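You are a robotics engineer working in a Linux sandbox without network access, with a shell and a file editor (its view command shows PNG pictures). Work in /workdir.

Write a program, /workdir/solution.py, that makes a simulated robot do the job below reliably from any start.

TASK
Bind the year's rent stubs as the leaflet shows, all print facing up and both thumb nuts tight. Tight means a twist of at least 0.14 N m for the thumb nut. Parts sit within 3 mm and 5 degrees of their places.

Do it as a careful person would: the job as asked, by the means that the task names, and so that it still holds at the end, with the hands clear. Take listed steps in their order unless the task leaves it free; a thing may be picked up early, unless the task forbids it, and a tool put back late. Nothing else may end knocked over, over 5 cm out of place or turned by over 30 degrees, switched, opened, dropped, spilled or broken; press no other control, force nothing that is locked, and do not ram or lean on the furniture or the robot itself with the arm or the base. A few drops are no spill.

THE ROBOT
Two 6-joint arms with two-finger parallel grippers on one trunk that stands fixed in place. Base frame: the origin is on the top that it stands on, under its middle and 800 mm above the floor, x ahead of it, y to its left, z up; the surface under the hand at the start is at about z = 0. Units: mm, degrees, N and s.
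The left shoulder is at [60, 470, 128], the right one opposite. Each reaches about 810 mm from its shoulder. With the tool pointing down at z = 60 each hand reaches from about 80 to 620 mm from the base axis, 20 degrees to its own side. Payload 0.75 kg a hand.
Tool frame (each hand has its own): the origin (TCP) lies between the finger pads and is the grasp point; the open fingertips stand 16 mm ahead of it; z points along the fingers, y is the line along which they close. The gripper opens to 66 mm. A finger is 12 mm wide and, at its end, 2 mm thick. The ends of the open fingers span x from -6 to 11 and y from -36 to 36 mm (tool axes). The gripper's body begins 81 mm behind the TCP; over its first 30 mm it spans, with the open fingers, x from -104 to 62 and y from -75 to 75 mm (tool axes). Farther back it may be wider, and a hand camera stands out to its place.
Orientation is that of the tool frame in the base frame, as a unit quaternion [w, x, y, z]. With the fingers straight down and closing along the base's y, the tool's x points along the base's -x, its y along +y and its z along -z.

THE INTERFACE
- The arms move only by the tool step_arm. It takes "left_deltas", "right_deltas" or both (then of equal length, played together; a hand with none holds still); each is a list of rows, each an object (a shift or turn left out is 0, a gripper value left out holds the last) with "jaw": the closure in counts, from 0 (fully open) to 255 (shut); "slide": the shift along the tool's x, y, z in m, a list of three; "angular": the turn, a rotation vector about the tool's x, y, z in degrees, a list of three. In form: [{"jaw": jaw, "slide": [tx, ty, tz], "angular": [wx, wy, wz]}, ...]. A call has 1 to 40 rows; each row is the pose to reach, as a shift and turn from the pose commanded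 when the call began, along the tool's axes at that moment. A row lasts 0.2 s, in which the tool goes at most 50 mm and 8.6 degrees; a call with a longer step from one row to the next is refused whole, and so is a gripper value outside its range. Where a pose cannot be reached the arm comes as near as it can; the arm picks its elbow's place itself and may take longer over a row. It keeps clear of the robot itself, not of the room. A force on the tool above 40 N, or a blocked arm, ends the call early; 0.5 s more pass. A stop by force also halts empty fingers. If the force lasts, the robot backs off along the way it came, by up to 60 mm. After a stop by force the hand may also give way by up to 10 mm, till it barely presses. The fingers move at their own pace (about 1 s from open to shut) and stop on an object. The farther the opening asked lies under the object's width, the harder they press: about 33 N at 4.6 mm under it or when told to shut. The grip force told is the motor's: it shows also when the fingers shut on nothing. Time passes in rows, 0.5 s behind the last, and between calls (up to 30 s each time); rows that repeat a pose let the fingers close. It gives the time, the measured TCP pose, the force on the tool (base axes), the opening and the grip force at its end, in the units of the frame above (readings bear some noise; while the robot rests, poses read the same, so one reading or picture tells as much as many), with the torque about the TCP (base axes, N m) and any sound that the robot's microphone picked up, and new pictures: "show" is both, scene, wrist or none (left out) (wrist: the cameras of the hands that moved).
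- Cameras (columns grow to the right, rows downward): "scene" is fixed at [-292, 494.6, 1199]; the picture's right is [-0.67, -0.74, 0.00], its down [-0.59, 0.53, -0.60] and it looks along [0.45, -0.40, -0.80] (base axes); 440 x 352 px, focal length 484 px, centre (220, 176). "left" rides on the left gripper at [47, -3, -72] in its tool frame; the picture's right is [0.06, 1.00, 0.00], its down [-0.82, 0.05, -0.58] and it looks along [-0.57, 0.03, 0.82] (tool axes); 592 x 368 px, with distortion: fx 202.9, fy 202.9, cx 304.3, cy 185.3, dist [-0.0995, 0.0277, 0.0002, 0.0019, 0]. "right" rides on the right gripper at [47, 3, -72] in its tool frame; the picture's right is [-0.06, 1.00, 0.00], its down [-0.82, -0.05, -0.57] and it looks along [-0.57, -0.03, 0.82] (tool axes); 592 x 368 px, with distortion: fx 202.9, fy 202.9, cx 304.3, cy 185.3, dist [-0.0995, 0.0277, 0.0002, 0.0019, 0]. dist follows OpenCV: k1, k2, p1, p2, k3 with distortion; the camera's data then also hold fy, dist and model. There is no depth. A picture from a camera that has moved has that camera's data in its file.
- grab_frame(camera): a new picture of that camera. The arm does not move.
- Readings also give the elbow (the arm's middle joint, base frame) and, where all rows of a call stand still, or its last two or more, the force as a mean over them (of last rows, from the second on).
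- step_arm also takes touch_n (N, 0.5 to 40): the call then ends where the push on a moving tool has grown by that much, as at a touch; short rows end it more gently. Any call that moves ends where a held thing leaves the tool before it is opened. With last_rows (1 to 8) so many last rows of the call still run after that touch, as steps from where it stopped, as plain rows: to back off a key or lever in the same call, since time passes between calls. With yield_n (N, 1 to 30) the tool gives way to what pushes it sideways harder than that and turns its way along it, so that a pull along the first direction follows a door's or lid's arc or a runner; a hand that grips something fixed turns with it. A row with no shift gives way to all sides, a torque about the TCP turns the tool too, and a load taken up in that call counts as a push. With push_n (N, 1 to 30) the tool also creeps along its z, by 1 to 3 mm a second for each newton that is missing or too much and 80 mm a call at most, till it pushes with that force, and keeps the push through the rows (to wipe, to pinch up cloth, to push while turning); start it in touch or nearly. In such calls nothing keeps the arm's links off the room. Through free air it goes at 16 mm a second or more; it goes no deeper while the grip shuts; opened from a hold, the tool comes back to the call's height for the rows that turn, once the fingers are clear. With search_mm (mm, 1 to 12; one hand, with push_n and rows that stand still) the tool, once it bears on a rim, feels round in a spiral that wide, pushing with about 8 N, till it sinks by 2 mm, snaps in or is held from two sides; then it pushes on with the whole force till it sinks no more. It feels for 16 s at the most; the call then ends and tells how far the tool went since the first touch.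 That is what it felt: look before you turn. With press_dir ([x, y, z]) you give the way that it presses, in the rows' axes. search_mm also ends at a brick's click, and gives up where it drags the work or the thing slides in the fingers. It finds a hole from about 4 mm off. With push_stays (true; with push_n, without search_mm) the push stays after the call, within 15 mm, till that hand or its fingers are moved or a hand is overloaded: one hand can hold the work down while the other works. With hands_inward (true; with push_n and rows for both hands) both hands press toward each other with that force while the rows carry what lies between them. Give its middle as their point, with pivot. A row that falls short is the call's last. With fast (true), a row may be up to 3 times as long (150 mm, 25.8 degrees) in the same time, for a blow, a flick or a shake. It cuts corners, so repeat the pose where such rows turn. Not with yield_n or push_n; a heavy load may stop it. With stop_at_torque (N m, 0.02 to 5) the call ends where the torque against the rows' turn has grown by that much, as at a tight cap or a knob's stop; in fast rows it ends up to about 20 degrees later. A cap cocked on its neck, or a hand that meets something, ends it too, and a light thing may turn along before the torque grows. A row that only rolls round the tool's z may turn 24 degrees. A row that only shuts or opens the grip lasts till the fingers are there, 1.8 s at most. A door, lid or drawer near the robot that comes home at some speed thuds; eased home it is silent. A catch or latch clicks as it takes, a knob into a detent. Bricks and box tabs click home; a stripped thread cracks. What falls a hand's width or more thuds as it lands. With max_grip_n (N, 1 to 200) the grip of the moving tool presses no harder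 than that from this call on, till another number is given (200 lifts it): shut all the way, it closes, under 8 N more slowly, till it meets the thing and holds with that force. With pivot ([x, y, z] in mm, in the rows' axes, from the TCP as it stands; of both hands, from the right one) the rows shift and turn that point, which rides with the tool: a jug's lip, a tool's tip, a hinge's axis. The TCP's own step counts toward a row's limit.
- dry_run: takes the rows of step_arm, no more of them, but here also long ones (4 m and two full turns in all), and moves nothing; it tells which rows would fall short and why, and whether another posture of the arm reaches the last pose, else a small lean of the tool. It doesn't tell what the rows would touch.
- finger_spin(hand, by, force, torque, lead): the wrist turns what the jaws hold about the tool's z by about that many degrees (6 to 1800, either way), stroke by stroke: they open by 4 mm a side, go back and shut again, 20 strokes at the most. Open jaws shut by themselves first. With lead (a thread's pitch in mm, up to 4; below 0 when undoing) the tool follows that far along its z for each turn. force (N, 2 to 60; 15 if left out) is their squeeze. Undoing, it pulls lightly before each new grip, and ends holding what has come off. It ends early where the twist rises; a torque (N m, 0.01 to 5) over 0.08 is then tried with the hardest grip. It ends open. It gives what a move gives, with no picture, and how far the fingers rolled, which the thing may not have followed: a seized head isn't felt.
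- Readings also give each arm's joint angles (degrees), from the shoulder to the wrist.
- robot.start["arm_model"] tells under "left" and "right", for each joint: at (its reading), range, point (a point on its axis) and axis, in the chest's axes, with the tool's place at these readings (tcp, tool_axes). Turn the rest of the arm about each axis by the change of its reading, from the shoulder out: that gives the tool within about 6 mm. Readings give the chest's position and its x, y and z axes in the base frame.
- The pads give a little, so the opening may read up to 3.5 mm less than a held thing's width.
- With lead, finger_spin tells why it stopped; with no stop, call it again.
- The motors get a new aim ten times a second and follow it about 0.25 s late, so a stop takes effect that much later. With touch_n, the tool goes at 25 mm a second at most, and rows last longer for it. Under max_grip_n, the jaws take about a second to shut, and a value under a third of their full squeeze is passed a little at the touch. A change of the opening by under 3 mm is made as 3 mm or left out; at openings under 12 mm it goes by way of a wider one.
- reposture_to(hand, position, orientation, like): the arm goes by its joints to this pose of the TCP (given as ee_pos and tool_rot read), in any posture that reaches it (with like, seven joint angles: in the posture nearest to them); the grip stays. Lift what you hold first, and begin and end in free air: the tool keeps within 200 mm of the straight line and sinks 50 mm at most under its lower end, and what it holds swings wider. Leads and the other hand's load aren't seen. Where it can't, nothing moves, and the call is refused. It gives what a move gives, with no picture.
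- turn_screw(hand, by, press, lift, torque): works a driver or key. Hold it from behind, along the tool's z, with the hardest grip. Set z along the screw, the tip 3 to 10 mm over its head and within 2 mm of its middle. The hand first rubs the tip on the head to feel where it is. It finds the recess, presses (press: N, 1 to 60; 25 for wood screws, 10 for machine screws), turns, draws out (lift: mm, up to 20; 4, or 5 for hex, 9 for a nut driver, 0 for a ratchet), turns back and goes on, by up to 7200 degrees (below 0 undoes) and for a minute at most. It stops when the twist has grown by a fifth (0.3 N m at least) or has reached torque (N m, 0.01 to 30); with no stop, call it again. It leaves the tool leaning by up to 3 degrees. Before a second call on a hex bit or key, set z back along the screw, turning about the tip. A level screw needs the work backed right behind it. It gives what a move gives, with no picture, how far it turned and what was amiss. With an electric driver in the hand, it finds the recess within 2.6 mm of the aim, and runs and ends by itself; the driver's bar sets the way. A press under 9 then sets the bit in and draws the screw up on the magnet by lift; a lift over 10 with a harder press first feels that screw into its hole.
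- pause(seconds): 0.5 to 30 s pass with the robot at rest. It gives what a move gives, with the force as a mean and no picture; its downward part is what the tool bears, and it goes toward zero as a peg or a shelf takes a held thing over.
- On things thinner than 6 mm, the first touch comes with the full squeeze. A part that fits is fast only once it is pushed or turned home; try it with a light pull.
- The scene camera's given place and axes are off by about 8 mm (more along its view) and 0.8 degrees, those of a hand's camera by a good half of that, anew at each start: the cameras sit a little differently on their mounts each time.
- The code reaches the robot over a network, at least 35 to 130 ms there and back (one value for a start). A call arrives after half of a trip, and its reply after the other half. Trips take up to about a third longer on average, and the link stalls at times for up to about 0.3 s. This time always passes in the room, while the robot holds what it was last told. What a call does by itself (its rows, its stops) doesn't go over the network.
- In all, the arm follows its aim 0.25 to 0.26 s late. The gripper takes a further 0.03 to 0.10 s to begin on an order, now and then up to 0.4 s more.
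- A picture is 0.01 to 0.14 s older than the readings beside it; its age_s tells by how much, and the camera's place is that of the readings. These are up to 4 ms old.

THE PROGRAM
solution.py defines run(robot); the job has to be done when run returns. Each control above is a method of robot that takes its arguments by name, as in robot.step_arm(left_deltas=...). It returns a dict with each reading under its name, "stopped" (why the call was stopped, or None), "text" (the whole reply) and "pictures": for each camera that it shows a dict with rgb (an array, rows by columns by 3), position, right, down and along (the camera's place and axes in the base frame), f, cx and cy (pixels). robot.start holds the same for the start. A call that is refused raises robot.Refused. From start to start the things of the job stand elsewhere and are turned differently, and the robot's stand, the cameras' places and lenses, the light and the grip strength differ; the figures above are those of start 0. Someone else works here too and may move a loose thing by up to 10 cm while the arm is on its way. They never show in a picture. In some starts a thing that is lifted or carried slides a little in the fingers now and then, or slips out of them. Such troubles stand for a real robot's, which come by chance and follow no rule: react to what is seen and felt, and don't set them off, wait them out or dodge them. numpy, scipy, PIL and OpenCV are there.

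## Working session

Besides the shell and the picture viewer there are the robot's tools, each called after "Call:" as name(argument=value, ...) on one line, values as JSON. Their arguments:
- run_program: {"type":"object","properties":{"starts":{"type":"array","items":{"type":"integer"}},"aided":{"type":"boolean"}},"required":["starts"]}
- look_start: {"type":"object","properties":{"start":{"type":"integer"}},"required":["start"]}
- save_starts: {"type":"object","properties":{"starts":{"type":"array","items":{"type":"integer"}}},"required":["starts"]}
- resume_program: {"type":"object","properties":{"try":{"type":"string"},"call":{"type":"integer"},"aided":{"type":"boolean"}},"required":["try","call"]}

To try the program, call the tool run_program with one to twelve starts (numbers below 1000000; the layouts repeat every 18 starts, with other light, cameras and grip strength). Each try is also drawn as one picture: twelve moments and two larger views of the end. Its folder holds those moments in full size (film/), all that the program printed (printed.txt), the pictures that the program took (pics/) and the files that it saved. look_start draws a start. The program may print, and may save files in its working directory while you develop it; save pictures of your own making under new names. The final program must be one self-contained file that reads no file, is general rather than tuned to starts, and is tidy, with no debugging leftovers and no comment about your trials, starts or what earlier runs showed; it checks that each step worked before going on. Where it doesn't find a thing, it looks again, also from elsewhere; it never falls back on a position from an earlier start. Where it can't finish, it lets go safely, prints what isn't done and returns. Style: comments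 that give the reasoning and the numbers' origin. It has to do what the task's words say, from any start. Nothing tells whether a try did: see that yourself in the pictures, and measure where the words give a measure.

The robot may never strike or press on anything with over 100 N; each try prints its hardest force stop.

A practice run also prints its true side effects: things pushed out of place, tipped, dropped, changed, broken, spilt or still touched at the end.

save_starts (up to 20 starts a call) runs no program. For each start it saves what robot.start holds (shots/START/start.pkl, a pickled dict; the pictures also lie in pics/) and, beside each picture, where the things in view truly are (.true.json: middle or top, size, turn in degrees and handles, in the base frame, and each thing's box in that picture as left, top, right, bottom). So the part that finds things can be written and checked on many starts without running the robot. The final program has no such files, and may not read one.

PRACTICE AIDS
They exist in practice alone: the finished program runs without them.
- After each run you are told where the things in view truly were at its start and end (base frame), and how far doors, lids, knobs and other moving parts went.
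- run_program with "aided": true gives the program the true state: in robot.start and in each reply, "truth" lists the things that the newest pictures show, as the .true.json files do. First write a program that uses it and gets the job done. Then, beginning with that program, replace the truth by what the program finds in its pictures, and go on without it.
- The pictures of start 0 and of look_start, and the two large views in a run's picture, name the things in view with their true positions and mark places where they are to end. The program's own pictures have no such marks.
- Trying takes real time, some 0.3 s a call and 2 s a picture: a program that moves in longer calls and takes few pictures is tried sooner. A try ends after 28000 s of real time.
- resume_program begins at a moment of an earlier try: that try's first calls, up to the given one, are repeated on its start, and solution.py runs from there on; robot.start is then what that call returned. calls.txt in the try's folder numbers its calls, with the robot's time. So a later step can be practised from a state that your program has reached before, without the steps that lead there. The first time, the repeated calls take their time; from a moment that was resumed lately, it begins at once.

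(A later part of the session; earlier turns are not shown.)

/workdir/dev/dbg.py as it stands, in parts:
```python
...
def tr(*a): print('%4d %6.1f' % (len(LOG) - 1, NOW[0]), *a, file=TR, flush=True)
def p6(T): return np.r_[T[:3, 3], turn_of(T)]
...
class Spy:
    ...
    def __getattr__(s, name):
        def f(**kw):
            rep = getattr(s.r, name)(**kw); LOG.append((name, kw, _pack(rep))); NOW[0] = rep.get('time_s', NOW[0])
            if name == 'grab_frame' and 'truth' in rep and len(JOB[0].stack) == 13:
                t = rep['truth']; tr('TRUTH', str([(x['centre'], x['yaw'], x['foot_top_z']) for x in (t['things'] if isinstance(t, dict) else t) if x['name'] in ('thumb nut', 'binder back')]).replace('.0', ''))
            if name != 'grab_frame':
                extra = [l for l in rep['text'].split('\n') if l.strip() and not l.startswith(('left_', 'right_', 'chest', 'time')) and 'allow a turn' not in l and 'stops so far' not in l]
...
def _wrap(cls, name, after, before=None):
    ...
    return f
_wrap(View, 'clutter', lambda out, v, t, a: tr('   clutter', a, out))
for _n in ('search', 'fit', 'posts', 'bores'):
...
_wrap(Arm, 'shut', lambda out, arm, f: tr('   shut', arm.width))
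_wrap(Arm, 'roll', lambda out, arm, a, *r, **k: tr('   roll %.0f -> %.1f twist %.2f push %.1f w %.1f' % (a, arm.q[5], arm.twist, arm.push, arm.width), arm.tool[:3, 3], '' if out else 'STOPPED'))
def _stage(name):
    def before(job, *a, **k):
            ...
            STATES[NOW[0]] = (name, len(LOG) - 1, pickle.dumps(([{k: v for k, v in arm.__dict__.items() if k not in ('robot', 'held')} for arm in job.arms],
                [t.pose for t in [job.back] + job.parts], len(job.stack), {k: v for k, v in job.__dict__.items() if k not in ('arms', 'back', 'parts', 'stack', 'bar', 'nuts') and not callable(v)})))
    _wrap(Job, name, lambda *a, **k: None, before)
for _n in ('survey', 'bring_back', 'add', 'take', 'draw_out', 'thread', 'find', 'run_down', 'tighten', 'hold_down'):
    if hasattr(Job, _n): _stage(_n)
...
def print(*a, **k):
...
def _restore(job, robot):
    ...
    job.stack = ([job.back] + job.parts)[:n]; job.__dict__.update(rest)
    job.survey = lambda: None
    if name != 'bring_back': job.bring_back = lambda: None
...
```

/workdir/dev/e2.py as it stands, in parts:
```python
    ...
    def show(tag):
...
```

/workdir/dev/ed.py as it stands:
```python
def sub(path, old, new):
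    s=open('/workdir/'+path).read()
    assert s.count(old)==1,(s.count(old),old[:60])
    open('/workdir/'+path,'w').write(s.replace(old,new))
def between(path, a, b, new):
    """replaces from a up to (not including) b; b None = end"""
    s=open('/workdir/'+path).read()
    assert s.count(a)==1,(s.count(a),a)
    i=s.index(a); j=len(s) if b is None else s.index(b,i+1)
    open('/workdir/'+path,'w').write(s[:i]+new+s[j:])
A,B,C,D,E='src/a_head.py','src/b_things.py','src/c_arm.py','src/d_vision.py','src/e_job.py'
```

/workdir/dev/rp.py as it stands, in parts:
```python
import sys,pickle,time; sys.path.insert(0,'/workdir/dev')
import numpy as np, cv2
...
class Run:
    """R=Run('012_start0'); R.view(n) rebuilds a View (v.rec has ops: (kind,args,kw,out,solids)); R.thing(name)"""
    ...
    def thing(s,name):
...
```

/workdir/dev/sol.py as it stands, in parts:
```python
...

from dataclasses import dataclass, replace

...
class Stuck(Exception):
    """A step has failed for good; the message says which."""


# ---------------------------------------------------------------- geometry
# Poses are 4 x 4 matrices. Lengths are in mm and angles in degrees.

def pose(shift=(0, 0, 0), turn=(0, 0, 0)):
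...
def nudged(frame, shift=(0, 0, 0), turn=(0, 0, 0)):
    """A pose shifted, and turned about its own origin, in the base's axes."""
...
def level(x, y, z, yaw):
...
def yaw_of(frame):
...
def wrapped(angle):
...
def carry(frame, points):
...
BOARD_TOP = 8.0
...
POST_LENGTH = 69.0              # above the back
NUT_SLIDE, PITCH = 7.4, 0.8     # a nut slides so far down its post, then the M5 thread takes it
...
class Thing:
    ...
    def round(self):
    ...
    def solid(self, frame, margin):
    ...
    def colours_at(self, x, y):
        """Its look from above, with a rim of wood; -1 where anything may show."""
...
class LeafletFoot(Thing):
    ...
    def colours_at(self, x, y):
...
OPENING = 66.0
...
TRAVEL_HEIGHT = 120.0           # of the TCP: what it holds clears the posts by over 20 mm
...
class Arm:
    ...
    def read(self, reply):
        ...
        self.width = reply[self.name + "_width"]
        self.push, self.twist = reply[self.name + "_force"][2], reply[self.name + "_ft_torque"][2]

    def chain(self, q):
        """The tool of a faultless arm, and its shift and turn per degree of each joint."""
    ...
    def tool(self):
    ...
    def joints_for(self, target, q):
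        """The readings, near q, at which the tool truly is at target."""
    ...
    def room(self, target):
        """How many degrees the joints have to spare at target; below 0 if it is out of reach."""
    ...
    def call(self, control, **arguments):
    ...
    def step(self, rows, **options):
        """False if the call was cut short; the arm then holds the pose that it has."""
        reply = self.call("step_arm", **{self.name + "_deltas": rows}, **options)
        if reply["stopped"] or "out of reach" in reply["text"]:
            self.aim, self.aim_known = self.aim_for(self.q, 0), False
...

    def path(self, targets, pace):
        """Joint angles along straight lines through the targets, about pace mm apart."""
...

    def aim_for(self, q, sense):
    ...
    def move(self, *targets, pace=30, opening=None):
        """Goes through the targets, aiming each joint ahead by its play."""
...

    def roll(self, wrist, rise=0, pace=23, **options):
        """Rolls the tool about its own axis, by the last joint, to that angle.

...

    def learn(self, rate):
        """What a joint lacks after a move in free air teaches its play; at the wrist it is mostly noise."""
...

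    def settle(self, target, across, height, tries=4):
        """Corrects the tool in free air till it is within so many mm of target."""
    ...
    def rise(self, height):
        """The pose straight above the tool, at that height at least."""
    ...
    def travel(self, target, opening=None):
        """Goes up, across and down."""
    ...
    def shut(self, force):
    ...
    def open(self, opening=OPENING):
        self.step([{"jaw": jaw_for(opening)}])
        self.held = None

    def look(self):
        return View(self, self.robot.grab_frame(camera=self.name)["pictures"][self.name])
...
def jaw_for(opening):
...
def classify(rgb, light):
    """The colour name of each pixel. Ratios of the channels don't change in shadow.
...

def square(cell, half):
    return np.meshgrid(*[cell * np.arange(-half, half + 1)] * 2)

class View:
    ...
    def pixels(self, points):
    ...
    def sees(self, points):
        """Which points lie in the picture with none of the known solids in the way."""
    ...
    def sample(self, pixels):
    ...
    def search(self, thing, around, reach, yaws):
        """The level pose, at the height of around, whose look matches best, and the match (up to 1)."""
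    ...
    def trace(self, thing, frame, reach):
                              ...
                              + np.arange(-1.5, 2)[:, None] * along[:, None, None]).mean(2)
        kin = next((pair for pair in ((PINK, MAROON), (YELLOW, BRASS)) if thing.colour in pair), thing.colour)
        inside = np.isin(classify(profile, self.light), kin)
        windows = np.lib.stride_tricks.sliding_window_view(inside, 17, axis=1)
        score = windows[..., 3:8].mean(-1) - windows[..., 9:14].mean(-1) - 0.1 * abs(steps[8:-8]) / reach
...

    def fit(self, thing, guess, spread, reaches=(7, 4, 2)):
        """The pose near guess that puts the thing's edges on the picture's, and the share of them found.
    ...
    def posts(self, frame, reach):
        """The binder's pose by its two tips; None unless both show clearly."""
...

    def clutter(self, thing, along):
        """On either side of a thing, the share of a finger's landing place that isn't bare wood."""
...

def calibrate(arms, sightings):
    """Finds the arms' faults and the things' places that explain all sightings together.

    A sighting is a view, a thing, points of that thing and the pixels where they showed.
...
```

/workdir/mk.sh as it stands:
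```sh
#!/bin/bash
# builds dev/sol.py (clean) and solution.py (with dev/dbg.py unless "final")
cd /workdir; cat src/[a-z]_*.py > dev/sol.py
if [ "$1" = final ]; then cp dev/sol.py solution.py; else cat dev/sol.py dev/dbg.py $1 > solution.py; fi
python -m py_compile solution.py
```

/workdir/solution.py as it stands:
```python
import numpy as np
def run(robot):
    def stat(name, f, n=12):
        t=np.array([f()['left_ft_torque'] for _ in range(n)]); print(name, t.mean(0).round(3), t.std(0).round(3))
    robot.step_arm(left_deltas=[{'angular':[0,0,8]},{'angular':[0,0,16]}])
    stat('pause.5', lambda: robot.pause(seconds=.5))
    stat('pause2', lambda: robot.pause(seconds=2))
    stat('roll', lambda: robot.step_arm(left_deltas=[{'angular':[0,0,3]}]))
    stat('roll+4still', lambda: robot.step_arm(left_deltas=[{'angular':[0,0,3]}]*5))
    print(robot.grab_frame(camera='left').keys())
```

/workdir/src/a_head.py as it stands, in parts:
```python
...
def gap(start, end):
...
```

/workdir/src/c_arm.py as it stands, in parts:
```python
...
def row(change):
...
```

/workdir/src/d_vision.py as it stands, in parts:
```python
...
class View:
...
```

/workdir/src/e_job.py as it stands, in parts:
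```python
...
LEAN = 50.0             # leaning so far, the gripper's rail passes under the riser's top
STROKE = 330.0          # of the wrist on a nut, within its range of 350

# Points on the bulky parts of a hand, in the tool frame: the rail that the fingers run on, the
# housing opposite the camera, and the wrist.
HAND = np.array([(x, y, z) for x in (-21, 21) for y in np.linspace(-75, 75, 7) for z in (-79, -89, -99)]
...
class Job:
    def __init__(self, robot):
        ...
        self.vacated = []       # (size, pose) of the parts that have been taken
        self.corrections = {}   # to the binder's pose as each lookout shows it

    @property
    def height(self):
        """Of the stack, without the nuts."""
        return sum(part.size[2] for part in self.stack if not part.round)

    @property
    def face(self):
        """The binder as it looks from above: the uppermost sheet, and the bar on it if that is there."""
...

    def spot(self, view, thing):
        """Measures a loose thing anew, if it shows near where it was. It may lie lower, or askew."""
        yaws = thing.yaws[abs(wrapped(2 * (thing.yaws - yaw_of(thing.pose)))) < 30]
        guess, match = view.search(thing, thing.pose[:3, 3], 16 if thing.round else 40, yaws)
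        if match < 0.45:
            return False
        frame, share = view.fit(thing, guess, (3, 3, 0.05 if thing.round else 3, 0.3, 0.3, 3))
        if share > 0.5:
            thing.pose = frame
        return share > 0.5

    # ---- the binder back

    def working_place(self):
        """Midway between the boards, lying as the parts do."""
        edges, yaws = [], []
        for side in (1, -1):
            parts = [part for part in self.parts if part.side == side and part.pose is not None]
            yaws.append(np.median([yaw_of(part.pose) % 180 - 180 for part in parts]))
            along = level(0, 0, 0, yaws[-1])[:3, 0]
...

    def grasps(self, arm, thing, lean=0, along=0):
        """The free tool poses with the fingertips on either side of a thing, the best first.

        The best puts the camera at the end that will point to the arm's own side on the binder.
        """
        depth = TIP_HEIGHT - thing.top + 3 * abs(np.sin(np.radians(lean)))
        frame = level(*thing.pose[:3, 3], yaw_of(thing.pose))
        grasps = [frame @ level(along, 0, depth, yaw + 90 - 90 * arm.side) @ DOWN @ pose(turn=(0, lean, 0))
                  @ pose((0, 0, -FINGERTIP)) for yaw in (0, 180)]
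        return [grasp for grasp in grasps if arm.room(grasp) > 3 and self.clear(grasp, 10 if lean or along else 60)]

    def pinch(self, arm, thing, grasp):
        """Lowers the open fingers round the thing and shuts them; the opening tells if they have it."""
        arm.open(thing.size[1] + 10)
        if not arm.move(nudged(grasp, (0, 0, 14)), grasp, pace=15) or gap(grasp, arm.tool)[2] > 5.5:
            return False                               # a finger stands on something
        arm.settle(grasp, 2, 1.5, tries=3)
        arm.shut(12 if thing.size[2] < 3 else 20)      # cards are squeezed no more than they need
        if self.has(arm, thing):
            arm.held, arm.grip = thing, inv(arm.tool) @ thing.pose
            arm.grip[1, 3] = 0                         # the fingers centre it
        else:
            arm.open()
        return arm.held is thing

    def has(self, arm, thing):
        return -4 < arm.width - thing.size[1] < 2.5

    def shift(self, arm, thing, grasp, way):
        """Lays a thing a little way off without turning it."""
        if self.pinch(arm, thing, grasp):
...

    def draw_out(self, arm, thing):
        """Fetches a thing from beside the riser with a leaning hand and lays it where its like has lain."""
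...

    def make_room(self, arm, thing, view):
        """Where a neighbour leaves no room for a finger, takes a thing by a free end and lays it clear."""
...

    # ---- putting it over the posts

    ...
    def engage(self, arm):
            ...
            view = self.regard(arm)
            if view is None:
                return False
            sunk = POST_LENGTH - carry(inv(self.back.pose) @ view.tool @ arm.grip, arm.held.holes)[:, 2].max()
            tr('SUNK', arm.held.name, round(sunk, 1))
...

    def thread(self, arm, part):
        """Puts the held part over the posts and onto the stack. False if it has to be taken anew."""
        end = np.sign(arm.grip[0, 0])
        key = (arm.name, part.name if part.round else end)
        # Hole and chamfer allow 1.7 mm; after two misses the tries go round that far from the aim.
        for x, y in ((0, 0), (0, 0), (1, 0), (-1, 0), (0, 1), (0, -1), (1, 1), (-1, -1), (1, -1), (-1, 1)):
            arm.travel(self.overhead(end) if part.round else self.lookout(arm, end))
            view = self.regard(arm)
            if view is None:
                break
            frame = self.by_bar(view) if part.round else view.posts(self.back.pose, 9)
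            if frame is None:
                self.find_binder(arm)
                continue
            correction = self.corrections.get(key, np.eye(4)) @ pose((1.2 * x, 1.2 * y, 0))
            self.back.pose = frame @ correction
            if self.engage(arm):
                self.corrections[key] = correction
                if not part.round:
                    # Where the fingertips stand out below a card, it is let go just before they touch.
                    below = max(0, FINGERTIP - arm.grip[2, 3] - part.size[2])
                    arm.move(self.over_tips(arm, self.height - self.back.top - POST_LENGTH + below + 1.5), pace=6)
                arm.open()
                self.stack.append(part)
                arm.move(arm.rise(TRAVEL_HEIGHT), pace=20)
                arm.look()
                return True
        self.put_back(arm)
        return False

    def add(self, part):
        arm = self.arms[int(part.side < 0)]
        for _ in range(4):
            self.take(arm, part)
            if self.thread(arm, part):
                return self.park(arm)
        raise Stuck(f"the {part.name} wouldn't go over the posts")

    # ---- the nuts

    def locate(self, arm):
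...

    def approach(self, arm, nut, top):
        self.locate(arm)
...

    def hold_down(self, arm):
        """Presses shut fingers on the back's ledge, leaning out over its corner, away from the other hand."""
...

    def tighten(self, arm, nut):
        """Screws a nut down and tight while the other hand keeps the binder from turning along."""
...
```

```bash
cd /workdir && ls runs; grep -l "left the tool" runs/*/trace.txt; for r in $(grep -l "left the tool" runs/*/trace.txt | grep -v start0); do echo "## $r"; grep -B5 -A12 "left the tool" $r | cut -c1-170 | head -42; done
```

```text
003_start0
004_start0
005_start0
006_start0
006_start10
006_start16
007_start0
008_start0
009_start0
010_start0
011_start0
011_start14
011_start5
011_start9
012_start0
012_start14
013_start0
013_start14
013_start4
014_start0
015_start0
016_start0
016_start14
016_start4
017_start0
017_start13
017_start4
017_start9
018_start0
019_start0
020_start0
021_start0
022_start0
023_start0
024_start0
025_start0
026_start0
runs/017_start13/trace.txt
runs/017_start9/trace.txt
runs/024_start0/trace.txt
runs/025_start0/trace.txt
## runs/017_start13/trace.txt
  64  124.4 v23 search pink stub block [289.65 315.41 -81.51] match 0.88
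  64  124.4 v23 fit pink stub block z 19.7 d [-0.1  -0.15 -0.19 -0.08 -0.09 -0.25] share 1.00
  64  124.4    clutter 0 [0. 0.]
  66  127.2    move l [289. 315.  28.] err [-1.25 -1.26 -0.01 -0.2   0.22  0.17] F [0.1, 0.0, 2.7] w 62.4 
  67  128.6    shut 51.2
  68  130.7 TEXT step_arm stopped in row 5 (left hand): the held thing left the tool; the commanded pose is now the measured one stopped in row 5 (left hand): the held th
  68  130.7    move l [289. 315.  58.] err [-0.43  0.12  0.56  0.02 -0.12 -0.04] F [-1.2, 0.0, 0.5] w 9.0 STOPPED
  69  133.0    move l [290. 315.  52.] err [ 3.34 -1.8   2.89 -0.37 -0.76  0.16] F [-0.7, -1.3, 3.5] w 0.0 
  70  134.8    move l [290. 315.  29.] err [ 4.3  -2.11  7.52 -0.49 -0.98  0.15] F [-2.9, 1.5, 18.2] w 0.0 
  72  139.4    move l [288. 323.  73.] err [ 3.39 -1.97  2.23 -0.37 -0.62  0.09] F [-0.4, -1.6, 2.7] w 66.1 
  73  139.4 v24 search pink stub block [265.49 313.49 -81.77] match 0.76
  73  139.4 v24 fit pink stub block z 19.7 d [ 1.01  0.54 -0.01  0.06 -0.23  0.38] share 0.92
  74  141.5    move l [265. 320.  73.] err [ 1.92 -1.88  1.71 -0.42 -0.55  0.24] F [1.3, -0.4, 3.4] w 66.1 
  75  141.5 v25 search pink stub block [266.17 312.57 -81.39] match 0.79
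  75  141.5 v25 fit pink stub block z 19.9 d [ 0.08  0.11  0.14 -0.07 -0.2  -0.04] share 0.90
  75  141.5    clutter 0 [1. 0.]
  75  141.5    clutter -38 [1. 0.]
  75  141.5    clutter 38 [1. 0.]
## runs/017_start9/trace.txt
  67  134.2    shut 51.1
  68  135.7    move l [418. 292.  57.] err [-0.57  0.74 -0.72  0.19  0.24  0.04] F [1.1, 0.4, -5.7] w 51.1 
  69  135.7 v24 fit pink stub block z 48.2 d [ 0.15 -0.13 -0.23 -0.69 -0.17 -0.21] share 1.00
  69  135.7 v24 fit pink stub block z 48.2 d [ 0.15 -0.13 -0.24 -0.68 -0.18 -0.21] share 0.99
  69  135.7 == thread ['left', 'pink stub block']
  70  140.1 TEXT step_arm stopped in row 14 (left hand): the held thing left the tool; the commanded pose is now the measured one stopped in row 14 (left hand): the held 
  70  140.1    move l [155.  49. 115.] err [27.28 24.62  4.98 -0.04  0.02  6.39] F [-0.2, 0.7, -0.6] w 9.7 STOPPED
  71  144.1    move l [418. 293.  52.] err [ 1.88 -1.83  2.82 -0.99 -0.21  0.13] F [0.4, -0.8, 2.5] w 0.0 
  72  145.9    move l [418. 293.  29.] err [ 0.08 -4.26  2.92 -1.18  0.05  0.14] F [0.9, -0.1, 2.0] w 0.0 
  73  147.5 == take ['left', 'pink stub block']
  74  149.7    move l [419. 300.  72.] err [-0.45 -3.75  2.61 -1.27 -0.05 -0.32] F [1.5, -1.4, 2.7] w 66.0 
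  75  149.7 v25 search pink stub block [422.27 252.08 -87.39] match 0.07
  75  149.7 == find ['left', 'pink stub block']
  76  154.3    move l [330. 292. 220.] err [ 0.62 -0.2   3.38 -0.97 -0.39  0.05] F [2.1, -0.8, -2.6] w 66.0 
  77  154.3 PRINT cpu 23
```

```bash
cd /workdir && ls runs/017_start9 runs/017_start9/film runs/017_start9/v | tr '\n' ' '; ./mk.sh; python - <<'E'
import cv2,glob,numpy as np
a=cv2.imread(sorted(glob.glob('runs/017_start9/v/*.png'))[-1]); b=cv2.imread(sorted(glob.glob('runs/017_start13/v/*.png'))[25])
cv2.imwrite('/tmp/m.png',np.hstack([a,b]))
E
```

```text
runs/017_start9: calls.txt film film.png log.pkl pics printed.txt solution.py trace.txt v  runs/017_start9/film: 00_0s.png 01_13s.png 02_26s.png 03_38s.png 04_49s.png 05_63s.png 06_69s.png 07_99s.png 08_111s.png 09_126s.png 10_144s.png 11_154s.png  runs/017_start9/v: 000.png 001.png 002.png 003.png 004.png 005.png 006.png 007.png 008.png 009.png 010.png 011.png 012.png 013.png 014.png 015.png 016.png 017.png 018.png 019.png 020.png 021.png 022.png 023.png 024.png 025.png 026.png 
```

View /tmp/m.png

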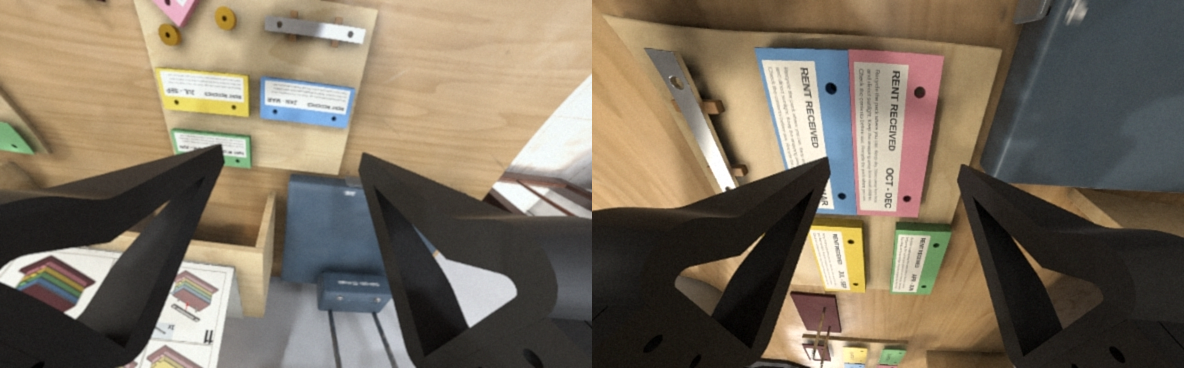

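```bash
cd /workdir
cat > /tmp/e.py <<'E'
import sys; sys.path.insert(0,'/workdir/dev')
from ed import *
sub(A,'''    """A step has failed for good; the message says which."""
''','''    """A step has failed for good; the message says which."""


class Dropped(Exception):
    """What a hand was carrying has left its fingers."""
''')
sub(C,'''        self.push, self.twist = reply[self.name + "_force"][2], reply[self.name + "_ft_torque"][2]
''','''        self.push, self.twist = reply[self.name + "_force"][2], -told[:3, 2] @ reply[self.name + "_ft_torque"]
''')
between(C,'''        if reply["stopped"] or "out of reach"''','    def path(','''        cut_short = reply["stopped"] or "out of reach" in reply["text"]
        if cut_short:
            self.aim, self.aim_known = self.aim_for(self.q, 0), False
        if self.held and not self.has(self.held):
            raise Dropped
        return not cut_short

    def has(self, thing):
        """Whether the fingers are as far apart as the thing is wide; the pads give by up to 3.5 mm."""
        return -4 < self.width - thing.size[1] < 2.5

''')
between(C,'    def roll(','    def learn(','''    def roll(self, q, wrist):
        """Goes to the joint angles q, a few mm away at most, and rolls the tool there by the last joint.

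        The other joints creep to their aims meanwhile, so these are put in the middle of their play.
        """
        origin = inv(self.chain(self.aim)[0])
        self.aim = np.r_[self.aim_for(q, 0)[:5], self.aim[5]]
        first, angle = origin @ self.chain(self.aim)[0], wrist - self.clockwise * self.aim[5]
        self.aim[5] = self.clockwise * wrist
        turns = np.linspace(0, angle, int(abs(angle) / 23) + 2)     # a row that only rolls may turn by 24
        return self.step([row(first @ pose(turn=(0, 0, turn))) for turn in turns])

    def mean_twist(self):
        """A reading of the twist scatters by 0.02 N m, the mean of eight by 0.007."""
        twists = []
        for _ in range(8):
            self.call("pause", seconds=0.5)
            twists.append(self.twist)
        return np.mean(twists)

''')
sub(C,'''        self.step([{"jaw": jaw_for(opening)}])
        self.held = None
''','''        self.held = None
        self.step([{"jaw": jaw_for(opening)}])
''')

between(D,'    def clutter(','\n\ndef calibrate','''    def patch(self, frame, rect):
        """x, y and colour of the points of a rectangle in that frame, as far as they show."""
        x, y = np.mgrid[rect[0]:rect[1]:1.5, rect[2]:rect[3]:1.5]
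        points = carry(frame, np.stack([x, y, 0 * x], -1))
        seen = self.sees(points)
        return x[seen], y[seen], classify(self.sample(self.pixels(points)), self.light)[seen]

    def likeness(self, thing, frame):
        """The share of the thing's top face that would have the right colour in that frame."""
        x, y, colours = self.patch(frame, np.add(thing.outline, (3, -3, 3, -3)))
        return np.isin(colours, thing.hues).__eq__(thing.colours_at(x, y) == thing.colour).sum() / max(len(x), 1)

    def clutter(self, thing, x, y, length, width):
        """The share of a place beside a thing that isn't bare wood."""
        _, _, colours = self.patch(thing.pose, (x - length / 2, x + length / 2, y - width / 2, y + width / 2))
        return (colours != WOOD).sum() / max(len(colours), 1)
''')
sub(D,"np.isin(colours, thing.hues).__eq__(thing.colours_at(x, y) == thing.colour).sum()","(np.isin(colours, thing.hues) == (thing.colours_at(x, y) == thing.colour)).sum()")
sub(D,'''        kin = next((pair for pair in ((PINK, MAROON), (YELLOW, BRASS)) if thing.colour in pair), thing.colour)
        inside = np.isin(classify(profile, self.light), kin)
''','''        inside = np.isin(classify(profile, self.light), thing.hues)
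''')
sub(B,'''    @property
    def yaws(self):''','''    @property
    def hues(self):
        """Its colour, and the one that it passes for in odd light."""
        return next((pair for pair in ((PINK, MAROON), (YELLOW, BRASS)) if self.colour in pair), (self.colour,))

    @property
    def yaws(self):''')

sub(E,'''STROKE = 330.0          # of the wrist on a nut, within its range of 350
''','''STROKE = 330.0          # of the wrist on a nut, within its range of 350
TIGHT = 0.19            # N m: the 0.14 asked for and three times what a measurement errs by
STIFFNESS = 0.0016      # N m by which a nut's twist grows, at most, for each degree on the stack
''')
sub(E,'''        self.corrections = {}   # to the binder's pose as each lookout shows it
''','''        self.corrections = {}   # to the binder's pose as each lookout shows it
        self.twists = {nut: [] for nut in self.nuts}        # as read while turning each
''')
between(E,'    def approach(','    def hold_down(','''    def approach(self, arm, nut):
        self.locate(arm)
        nut.pose = self.back.pose @ pose((*nut.seat, nut.pose[2, 3] - self.back.top))
        arm.move(nudged(arm.tool, (*gap(arm.tool, nut.pose)[:2], 0)), opening=40)

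    def grip_nut(self, arm, nut):
        """Winds the wrist back above a nut and shuts the fingers hard on its upper two thirds."""
        for _ in range(4):
            above = nudged(arm.tool, (0, 0, nut.pose[2, 3] + FINGERTIP + 5 - arm.tool[2, 3]))
            arm.roll(arm.joints_for(above, arm.q), -STROKE / 2)
            frame, share = arm.look().fit(nut, nut.pose, (3, 3, 0.05, 0.1, 0.1, 0.1), (14, 7, 4, 2))
            if share > 0.4:
                nut.pose = frame
            arm.settle(level(*nut.pose[:3, 3] + (0, 0, 7), yaw_of(arm.tool @ DOWN)) @ DOWN, 1.2, 1.5, tries=3)
            arm.shut(200)
            if arm.has(nut):
                return
            arm.open(40)
            self.approach(arm, nut)
        raise Stuck(f"the {nut.name} couldn't be gripped on its post")

    def resistance(self, nut):
        """The twists that a nut has taken. The readings also hold the wrist's friction, about 0.12 N m,
        which is all that shows in the first four strokes."""
        readings = np.array(self.twists[nut])
        return readings - min(readings[:12].mean(), 0.15) if len(readings) else np.zeros(1)

    def stroke(self, arm, nut):
        """Turns a nut as far as the wrist goes, in steps too short to overshoot. True once it is tight."""
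        self.grip_nut(arm, nut)
        centre, wrist, tight = arm.q, -STROKE / 2, False
        while wrist < STROKE / 2 - 10 and not tight:
            so_far = self.resistance(nut)[-3:].max()
            wrist = min(wrist + np.clip((TIGHT - so_far) / STIFFNESS, 10, STROKE / 3), STROKE / 2)
            arm.roll(centre, wrist)
            if not arm.has(nut):
                tight = so_far > TIGHT - 0.03       # the fingers slip off only at over 0.2 N m
                break
            self.twists[nut].append(arm.twist)
            if self.resistance(nut)[-1] > TIGHT - 0.06:
                self.twists[nut][-1] = arm.mean_twist()
                tight = self.resistance(nut)[-1] > TIGHT
        top = nut.pose[2, 3] - PITCH * (wrist + STROKE / 2) / 360
        nut.pose = level(*arm.tool[:2, 3], max(top, self.height + nut.size[2] - 0.5), 0)
        arm.open(40)
        return tight

''')
between(E,'    def tighten(',None,'''    def tighten(self, nut):
        """Screws a nut down and tight while the other hand keeps the binder from turning along."""
        arm, helper = self.arms if nut.seat[0] < 0 else self.arms[::-1]
        way_out = self.hold_down(helper)
        try:
            self.approach(arm, nut)
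            if not any(self.stroke(arm, nut) for _ in range(14)):       # twice what the thread's length asks for
                raise Stuck(f"the {nut.name} doesn't come tight")
        finally:
            self.park(arm)
            helper.move(*way_out, pace=20)
            self.park(helper)

    def fasten(self):
        """Tightening one nut eases the other, so they take turns till one needs no more than a touch."""
        for nut in self.nuts * 4:
            steps = len(self.twists[nut])
            self.tighten(nut)
            if len(self.twists[nut]) - steps <= 4:
                return
        raise Stuck("the thumb nuts don't stay tight")

    def work(self):
        self.survey()
        self.bring_back()
        for arm in self.arms:
            self.sight_in(arm, -arm.side)
            self.park(arm)
        for part in self.parts:
            self.add(part)
        self.fasten()

    def give_up(self):
        """Lays down what is held and takes the hands clear."""
        for arm in self.arms:
            with suppress(Dropped):
                if arm.held:
                    self.put_back(arm)
            arm.open(max(arm.width, 40))
            self.park(arm)


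def run(robot):
    job = Job(robot)
    try:
        job.work()
        print("The stubs are bound and both thumb nuts are tight.")
    except (Stuck, robot.Refused) as reason:
        left = [part.name for part in job.parts if part not in job.stack]
        print(f"Stopped: {reason}. Not done: {', '.join(left + ['tightening the thumb nuts'])}.")
        job.give_up()
''')
sub(A,'from dataclasses','from contextlib import suppress\nfrom dataclasses')
E
python /tmp/e.py && grep -n "self.has\|clutter" src/e_job.py
```

```text
236:        if self.has(arm, thing):
280:        clutter = view.clutter(thing, 0)
281:        if clutter.max() < 0.12:
283:        along = min((-38, 38), key=lambda x: view.clutter(thing, x).max())
285:        if not grasps or view.clutter(thing, along).max() > clutter.max():
287:        self.shift(arm, thing, grasps[0], 11 * np.sign(clutter[0] - clutter[1]) * thing.pose[:3, 1])
322:        if not self.has(arm, arm.held):
```

```bash
cd /workdir && grep -h -B1 -A2 "clutter 0 \[.*[1-9]" runs/01[3-8]*/trace.txt | cut -c1-100 | grep -v "^--" | awk '{$2="";print}' | head -50; python - <<'E'
import pickle
for run in ('018_start0','022_start0'):
    L,V,S=pickle.load(open(f'/workdir/runs/{run}/log.pkl','rb'))
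    print(run,[(v['n'],v['stack']) for v in V if not v['ops'] and v['by'].startswith('thread')])
E
```

```text
55  v22 fit pink stub block z 20.1 d [ 0.38 -0.91 1.37 -0.03 0.15 0.16] share 1.00
55  clutter 0 [0. 0.67]
55  clutter -38 [0. 0.66]
55  clutter 38 [0. 0.]
59  v22 fit pink stub block z 19.6 d [-0.39 0.84 0.89 -0.06 -0.04 0.01] share 1.00
59  clutter 0 [0. 0.67]
59  clutter -38 [0. 0.71]
59  clutter 38 [0. 0.]
55  v22 fit pink stub block z 18.1 d [-0.32 0.97 -0.63 -0.08 -0.02 0.14] share 1.00
55  clutter 0 [0. 0.63]
55  clutter -38 [0. 0.72]
55  clutter 38 [0. 0.]
2  v0 fit pink stub block z 20.1 d [-1.35 -0.81 1.4 -0.04 0.1 0.04] share 1.00
2  clutter 0 [0. 0.67]
2  clutter -38 [0. 0.64]
2  clutter 38 [0. 0.]
55  v22 fit pink stub block z 20.3 d [-1.25 0.21 1.57 -0.01 0.08 0.22] share 1.00
55  clutter 0 [0. 0.67]
55  clutter -38 [0. 0.72]
55  clutter 38 [0. 0.]
58  v22 fit pink stub block z 19.4 d [-0.1 -0.53 0.66 -0.08 -0.04 0.07] share 1.00
58  clutter 0 [0. 0.67]
58  clutter -38 [0. 0.74]
58  clutter 38 [0. 0.]
55  v22 fit pink stub block z 18.7 d [ 0.16 0.89 -0.02 -0.11 -0.07 0.18] share 1.00
55  clutter 0 [0. 0.6]
55  clutter -38 [0. 0.69]
55  clutter 38 [0. 0.]
55  v22 fit pink stub block z 20.6 d [-0.91 -0.66 1.61 -0.04 0.1 0.06] share 1.00
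55  clutter 0 [0. 0.68]
55  clutter -38 [0. 0.71]
55  clutter 38 [0. 0.]
55  v22 fit pink stub block z 19.9 d [-0. -0.58 0.9 -0.08 -0.11 0.36] share 1.00
55  clutter 0 [0. 0.61]
55  clutter -38 [0. 0.69]
55  clutter 38 [0. 0.]
75  v25 fit pink stub block z 19.9 d [ 0.08 0.11 0.14 -0.07 -0.2 -0.04] share 0.90
75  clutter 0 [1. 0.]
75  clutter -38 [1. 0.]
75  clutter 38 [1. 0.]
55  v22 fit pink stub block z 18.9 d [-0.27 0.86 -0.06 -0.12 -0.08 0.11] share 1.00
55  clutter 0 [0. 0.62]
55  clutter -38 [0. 0.7]
55  clutter 38 [0. 0.]
55  v22 fit pink stub block z 18.1 d [-0.06 0.77 -0.92 -0.04 0.02 0.22] share 1.00
55  clutter 0 [0. 0.66]
55  clutter -38 [0. 0.76]
55  clutter 38 [0. 0.]
018_start0 [(11, 11)]
022_start0 [(6, 12), (13, 13)]
```

```bash
cd /workdir && cat > /tmp/e.py <<'E'
import sys; sys.path.insert(0,'/workdir/dev')
from ed import *
between(E,'    def spot(','    # ---- the binder back','''    def spot(self, view, thing):
        """Measures a loose thing anew, if it shows near where it was."""
        yaws = thing.yaws[abs(wrapped(2 * (thing.yaws - yaw_of(thing.pose)))) < (181 if thing.round else 30)]
        # It lies as it was laid out or, after a fall, askew on the desk, on the board or on other parts.
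        ways = [(thing.top, 0.3)] + [(ground + thing.size[2], 6) for ground in (0, BOARD_TOP, 19) if not thing.round]
        found, best = thing.pose, 0.4
        for top, tilt in ways:
            guess, match = view.search(thing, (*thing.pose[:2, 3], top), 16 if thing.round else 40, yaws)
            if match > 0.45:
                frame, share = view.fit(thing, guess, (3, 3, 0.05 if thing.round else 3, tilt, tilt, 3),
                                        WIDE if tilt > 1 else NEAR)
                if share > best + 0.1:
                    found, best = frame, share
            if best > 0.8:
                break
        thing.pose = found
        return best > 0.5

''')
between(E,'    def grasps(','    def draw_out(','''    def grasps(self, arm, thing, lean=0, along=0):
        """The free tool poses with the fingertips on either side of a thing, the best first.

        The best puts the camera at the end that will point to the arm's own side on the binder.
        """
        depth = TIP_HEIGHT - thing.top + 3 * abs(np.sin(np.radians(lean)))
        grasps = [thing.pose @ level(along, 0, depth, yaw + 90 - 90 * arm.side) @ DOWN @ pose(turn=(0, lean, 0))
                  @ pose((0, 0, -FINGERTIP)) for yaw in (0, 180)]
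        return [grasp for grasp in grasps if arm.room(grasp) > 3 and self.clear(grasp, 10 if lean or along else 60)]

    def pinch(self, arm, thing, grasp):
        """Lowers the open fingers round the thing and shuts them; the opening tells if they have it."""
        arm.open(thing.size[1] + 10)
        if not arm.move(nudged(grasp, (0, 0, 14)), grasp, pace=15) or gap(grasp, arm.tool)[2] > 5.5:
            return False                               # a finger stands on something
        arm.settle(grasp, 2, 1.5, tries=3)
        arm.shut(12 if thing.size[2] < 3 else 20)      # cards are squeezed no more than they need
        if not arm.has(thing):
            arm.open()
        return arm.has(thing)

    def shift(self, arm, thing, grasp, way):
        """Lays a thing a little way off without turning it."""
        if self.pinch(arm, thing, grasp):
            arm.move(nudged(grasp, (0, 0, 6)), nudged(grasp, way + (0, 0, 6)), nudged(grasp, way), pace=12)
            arm.open()
            thing.pose, grasp = nudged(thing.pose, way), nudged(grasp, way)
        return grasp

''')
between(E,'    def make_room(','    # ---- putting it over','''    def push_along(self, arm, thing, view):
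        """Pushes a thing lengthwise with shut fingers, so that one end stands out beyond its neighbour."""
        def hindrance(place):
            x, y = place
            return 3 * view.clutter(thing, x, y, 14, 10) + view.clutter(thing, -1.2 * x, 0, 40, thing.size[1] + 26)
        behind, aside = thing.size[0] / 2 + 13, thing.size[1] / 4
        for x, y in sorted(((x, y) for y in (0, -aside, aside) for x in (-behind, behind)), key=hindrance):
            for grasp in self.grasps(arm, thing, along=x)[:1]:
                start, way = nudged(grasp, y * thing.pose[:3, 1]), -42 * np.sign(x) * thing.pose[:3, 0] * (1, 1, 0)
                arm.travel(nudged(start, (0, 0, 20)), opening=0)
                arm.settle(nudged(start, (0, 0, 18)), 1.5, 3)
                arm.move(start, nudged(start, way), nudged(start, 0.9 * way + (0, 0, 25)), pace=8)
                thing.pose = nudged(thing.pose, 0.8 * way)
                return

    def make_room(self, arm, thing, view):
        """Gets a thing clear of a neighbour that leaves no room for a finger. False if there is no need."""
        def crowded(along):
            return np.array([view.clutter(thing, along, side * (thing.size[1] / 2 + 9.5), 28, 9) > 0.12
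                             for side in (-1, 1)])
        sides = crowded(0)
        if not sides.any() or thing.pose[2, 3] > 24:        # so high, it lies on top of its neighbours
            return False
        for along in (-38, 38, -50, 50):
            grasps = [grasp for lean in (0, -10, 10, -20, 20) for grasp in self.grasps(arm, thing, lean, along)]
            if grasps and not crowded(along).any():
                way = (along, 0, 0) if sides.all() else (0, 11 if sides[0] else -11, 0)
                self.shift(arm, thing, grasps[0], thing.pose[:3, :3] @ way * (1, 1, 0))
                return True
        self.push_along(arm, thing, view)
        return True

    def take(self, arm, thing):
        """Picks a thing up from wherever it lies now."""
        shifts = 0
        for _ in range(12):
            if thing.pose is None:
                self.find(arm, thing)
            grasps = self.grasps(arm, thing)
            if not grasps:
                self.draw_out(arm, thing)
                continue
            # From 45 mm up and a little toward the camera the whole thing shows.
            arm.travel(grasps[0] @ pose((8, 0, -45)), opening=OPENING)
            view = arm.look()
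            if not self.spot(view, thing):
                self.find(arm, thing)
                continue
            aimed, grasps = grasps[0], self.grasps(arm, thing)
            if not grasps or norm(gap(aimed, grasps[0])) > 12:
                continue
            if thing.size[1] > 30 and shifts < 4 and self.make_room(arm, thing, view):
                shifts += 1
            elif self.pinch(arm, thing, grasps[0]):
                self.vacated.append((thing.size, thing.pose))
                arm.held, arm.grip = thing, inv(arm.tool) @ thing.pose
                arm.grip[1, 3] = 0                          # the fingers centre it
                arm.move(nudged(grasps[0], (0, 0, 30)), pace=15)
                self.regard(arm)
                return
        raise Stuck(f"the {thing.name} couldn't be picked up")

    def regard(self, arm):
        """Measures how the thing sits in the fingers, where it may have slid, and gives the view."""
        view, spread = arm.look(), (3, 3, 0.05, 1, 1, 1) if arm.held.round else (3, 1, 2, 2, 4, 2)
        # A wide search would rather take the edge of a like colour behind, so a narrow one vies with it.
        frame, share = max((view.fit(arm.held, view.tool @ arm.grip, spread, reaches) for reaches in ((3, 2), WIDE)),
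                           key=lambda fit: fit[1])
        if share > 0.4:
            arm.grip = inv(view.tool) @ frame
        view.solids.append(arm.held.solid(view.tool @ arm.grip, 1.5))
        return view

    def put_back(self, arm):
        """Lays what the fingers hold where it was taken from."""
        grasp = arm.held.pose @ inv(arm.grip)
        arm.travel(nudged(grasp, (0, 0, 25)))
        arm.move(nudged(grasp, (0, 0, 2)), pace=8)
        arm.open()

''')
sub(E,'''            if view is None:
                return False
            sunk''','''            sunk''')
between(E,'    def thread(','    # ---- the nuts','''    def thread(self, arm, part):
        """Puts the held part over the posts and onto the stack. False if the holes won't find the tips."""
        end = np.sign(arm.grip[0, 0])
        key = (arm.name, part.name if part.round else end)
        # Hole and chamfer allow 1.7 mm; after two misses the tries go round that far from the aim.
        for x, y in ((0, 0), (0, 0), (1, 0), (-1, 0), (0, 1), (0, -1), (1, 1), (-1, -1), (1, -1), (-1, 1)):
            arm.travel(self.overhead(end) if part.round else self.lookout(arm, end))
            view = self.regard(arm)
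            frame = self.by_bar(view) if part.round else view.posts(self.back.pose, 9)
            if frame is None:
                self.find_binder(arm)
                continue
            correction = self.corrections.get(key, np.eye(4)) @ pose((1.2 * x, 1.2 * y, 0))
            self.back.pose = frame @ correction
            if self.engage(arm):
                self.corrections[key] = correction
                if not part.round:
                    # Where the fingertips stand out below a card, it is let go just before they touch.
                    below = max(0, FINGERTIP - arm.grip[2, 3] - part.size[2])
                    arm.move(self.over_tips(arm, self.height - self.back.top - POST_LENGTH + below + 1.5), pace=6)
                arm.open()
                arm.move(arm.rise(TRAVEL_HEIGHT), pace=20)
                return True
        return False

    def in_place(self, arm, part):
        """Whether a part shows, print up, where it belongs; from the other end too, in case it glares."""
        under = POST_LENGTH - NUT_SLIDE if part.round else self.height - self.back.top
        seat = self.back.pose @ pose((*part.seat, under + part.size[2]))
        for end in (-arm.side, arm.side):
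            arm.travel(self.overhead(end), opening=OPENING)
            view = arm.look()
            frame, share = view.fit(part, seat, (3, 3, 0.5, 0.5, 0.5, 2), WIDE)
            tr('INPLACE', part.name, round(share, 2), round(view.likeness(part, frame), 2), gap(seat, frame))
            if share > 0.5 and norm(gap(seat, frame)) < 8 and (part.round or view.likeness(part, frame) > 0.75):
                part.pose = seat
                return True
        return False

    def add(self, part):
        arm = self.arms[int(part.side < 0)]
        for _ in range(6):
            try:
                self.take(arm, part)
                if self.thread(arm, part):
                    part.pose = self.face.pose
                else:
                    self.put_back(arm)
            except Dropped:
                part.pose = arm.tool @ arm.grip
                arm.open()
            # What slips out right over the posts may well end up on them.
            if norm(gap(part.pose, self.back.pose)[:2]) < 50 and self.in_place(arm, part):
                self.stack.append(part)
                return self.park(arm)
            self.find(arm, part)
        raise Stuck(f"the {part.name} wouldn't go over the posts")

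''')
sub(D,'def square(','NEAR, WIDE = (7, 4, 2), (14, 7, 4, 2)       # pixels within which a fit seeks edges, round by round\n\n\ndef square(')
sub(D,'reaches=(7, 4, 2)','reaches=NEAR')
E
python /tmp/e.py
python - <<'E'
import sys; sys.path.insert(0,'/workdir/dev')
from ed import *
G='dev/dbg.py'
sub(G,"""            if name == 'grab_frame' and 'truth' in rep and len(JOB[0].stack) == 13:
                t = rep['truth']; tr('TRUTH', str([(x['centre'], x['yaw'], x['foot_top_z']) for x in (t['things'] if isinstance(t, dict) else t) if x['name'] in ('thumb nut', 'binder back')]).replace('.0', ''))
""","")
sub(G,"lambda out, arm, a, *r, **k: tr('   roll","lambda out, arm, q, a: tr('   roll")
sub(G,"def _stage(name):","_wrap(Arm, 'mean_twist', lambda out, arm: tr('   mean twist %.3f' % out))\n_wrap(Job, 'stroke', lambda out, job, arm, nut: tr('STROKE', out, job.resistance(nut)[-6:], 'fric %.3f' % np.mean(job.twists[nut][:12])))\ndef _stage(name):")
sub(G,"'run_down', 'tighten', 'hold_down'):","'tighten', 'hold_down', 'push_along', 'shift', 'put_back', 'give_up'):")
sub(G,"lambda out, v, t, a: tr('   clutter', a, out))","lambda out, v, t, *a: out > .05 and tr('   clutter', a, round(out, 2)))")
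sub(G,"k not in ('arms', 'back', 'parts', 'stack', 'bar', 'nuts') and not callable(v)}","k not in ('arms', 'back', 'parts', 'stack', 'bar', 'nuts', 'twists') and not callable(v)} | {'tw': list(job.twists.values())}")
sub(G,"    job.survey = lambda: None","    if 'tw' in rest: job.twists = dict(zip(job.nuts, rest['tw']))\n    job.survey = lambda: None")
E
./mk.sh; cat > /tmp/t.py <<'E'
import sys; sys.path.insert(0,'/workdir/dev')
from rp import *
for run,n in (('018_start0',11),('022_start0',6),('022_start0',13)):
    R=Run(run); v=R.view(n); J=R.job; k=v.rec['stack']; part=J.parts[k-2]; J.stack=[J.back]+J.parts[:k-2]; J.back.pose=v.rec['back']
    under = POST_LENGTH - NUT_SLIDE if part.round else J.height - J.back.top
    seat = J.back.pose @ pose((*part.seat, under + part.size[2]))
    frame, share = v.fit(part, seat, (3, 3, 0.5, 0.5, 0.5, 2), WIDE)
    print(part.name,share,v.likeness(part,frame),gap(seat,frame))
R=Run('017_start13'); v=R.view(25); J=R.job; t=J.parts[0]; t.pose=v.rec['ops'][1][3][0]
t0=time.time(); print(J.spot(v,t),p6(t.pose),time.time()-t0,v.likeness(t,t.pose))
for x in (-73,73):
  for y in (0,-13,13): print(x,y,v.clutter(t,x,y,14,10),v.clutter(t,-1.2*x,0,40,78))
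E
python /tmp/t.py
```

```text
clamp bar 0.975609756097561 0.9929577464788732 [-1.41  0.44 -0.15 -0.   -0.   -0.33]
right thumb nut 0.8163265306122449 0.99 [-0.17 -0.24  0.33 -0.02 -0.01 -0.  ]
left thumb nut 0.7551020408163265 0.99 [ 1.02 -1.01  0.34 -0.01  0.01  0.  ]
True [266.29 312.51  19.84  -0.2   -0.12 -81.43] 0.053476810455322266 0.9970288624787776
-73 0 0.0 0.646011396011396
-73 -13 0.0 0.646011396011396
-73 13 0.0 0.646011396011396
73 0 0.0 0.0
73 -13 0.0 0.0
73 13 0.9428571428571428 0.0
```

```bash
cd /workdir
./mk.sh
```

```text
(no output)
```

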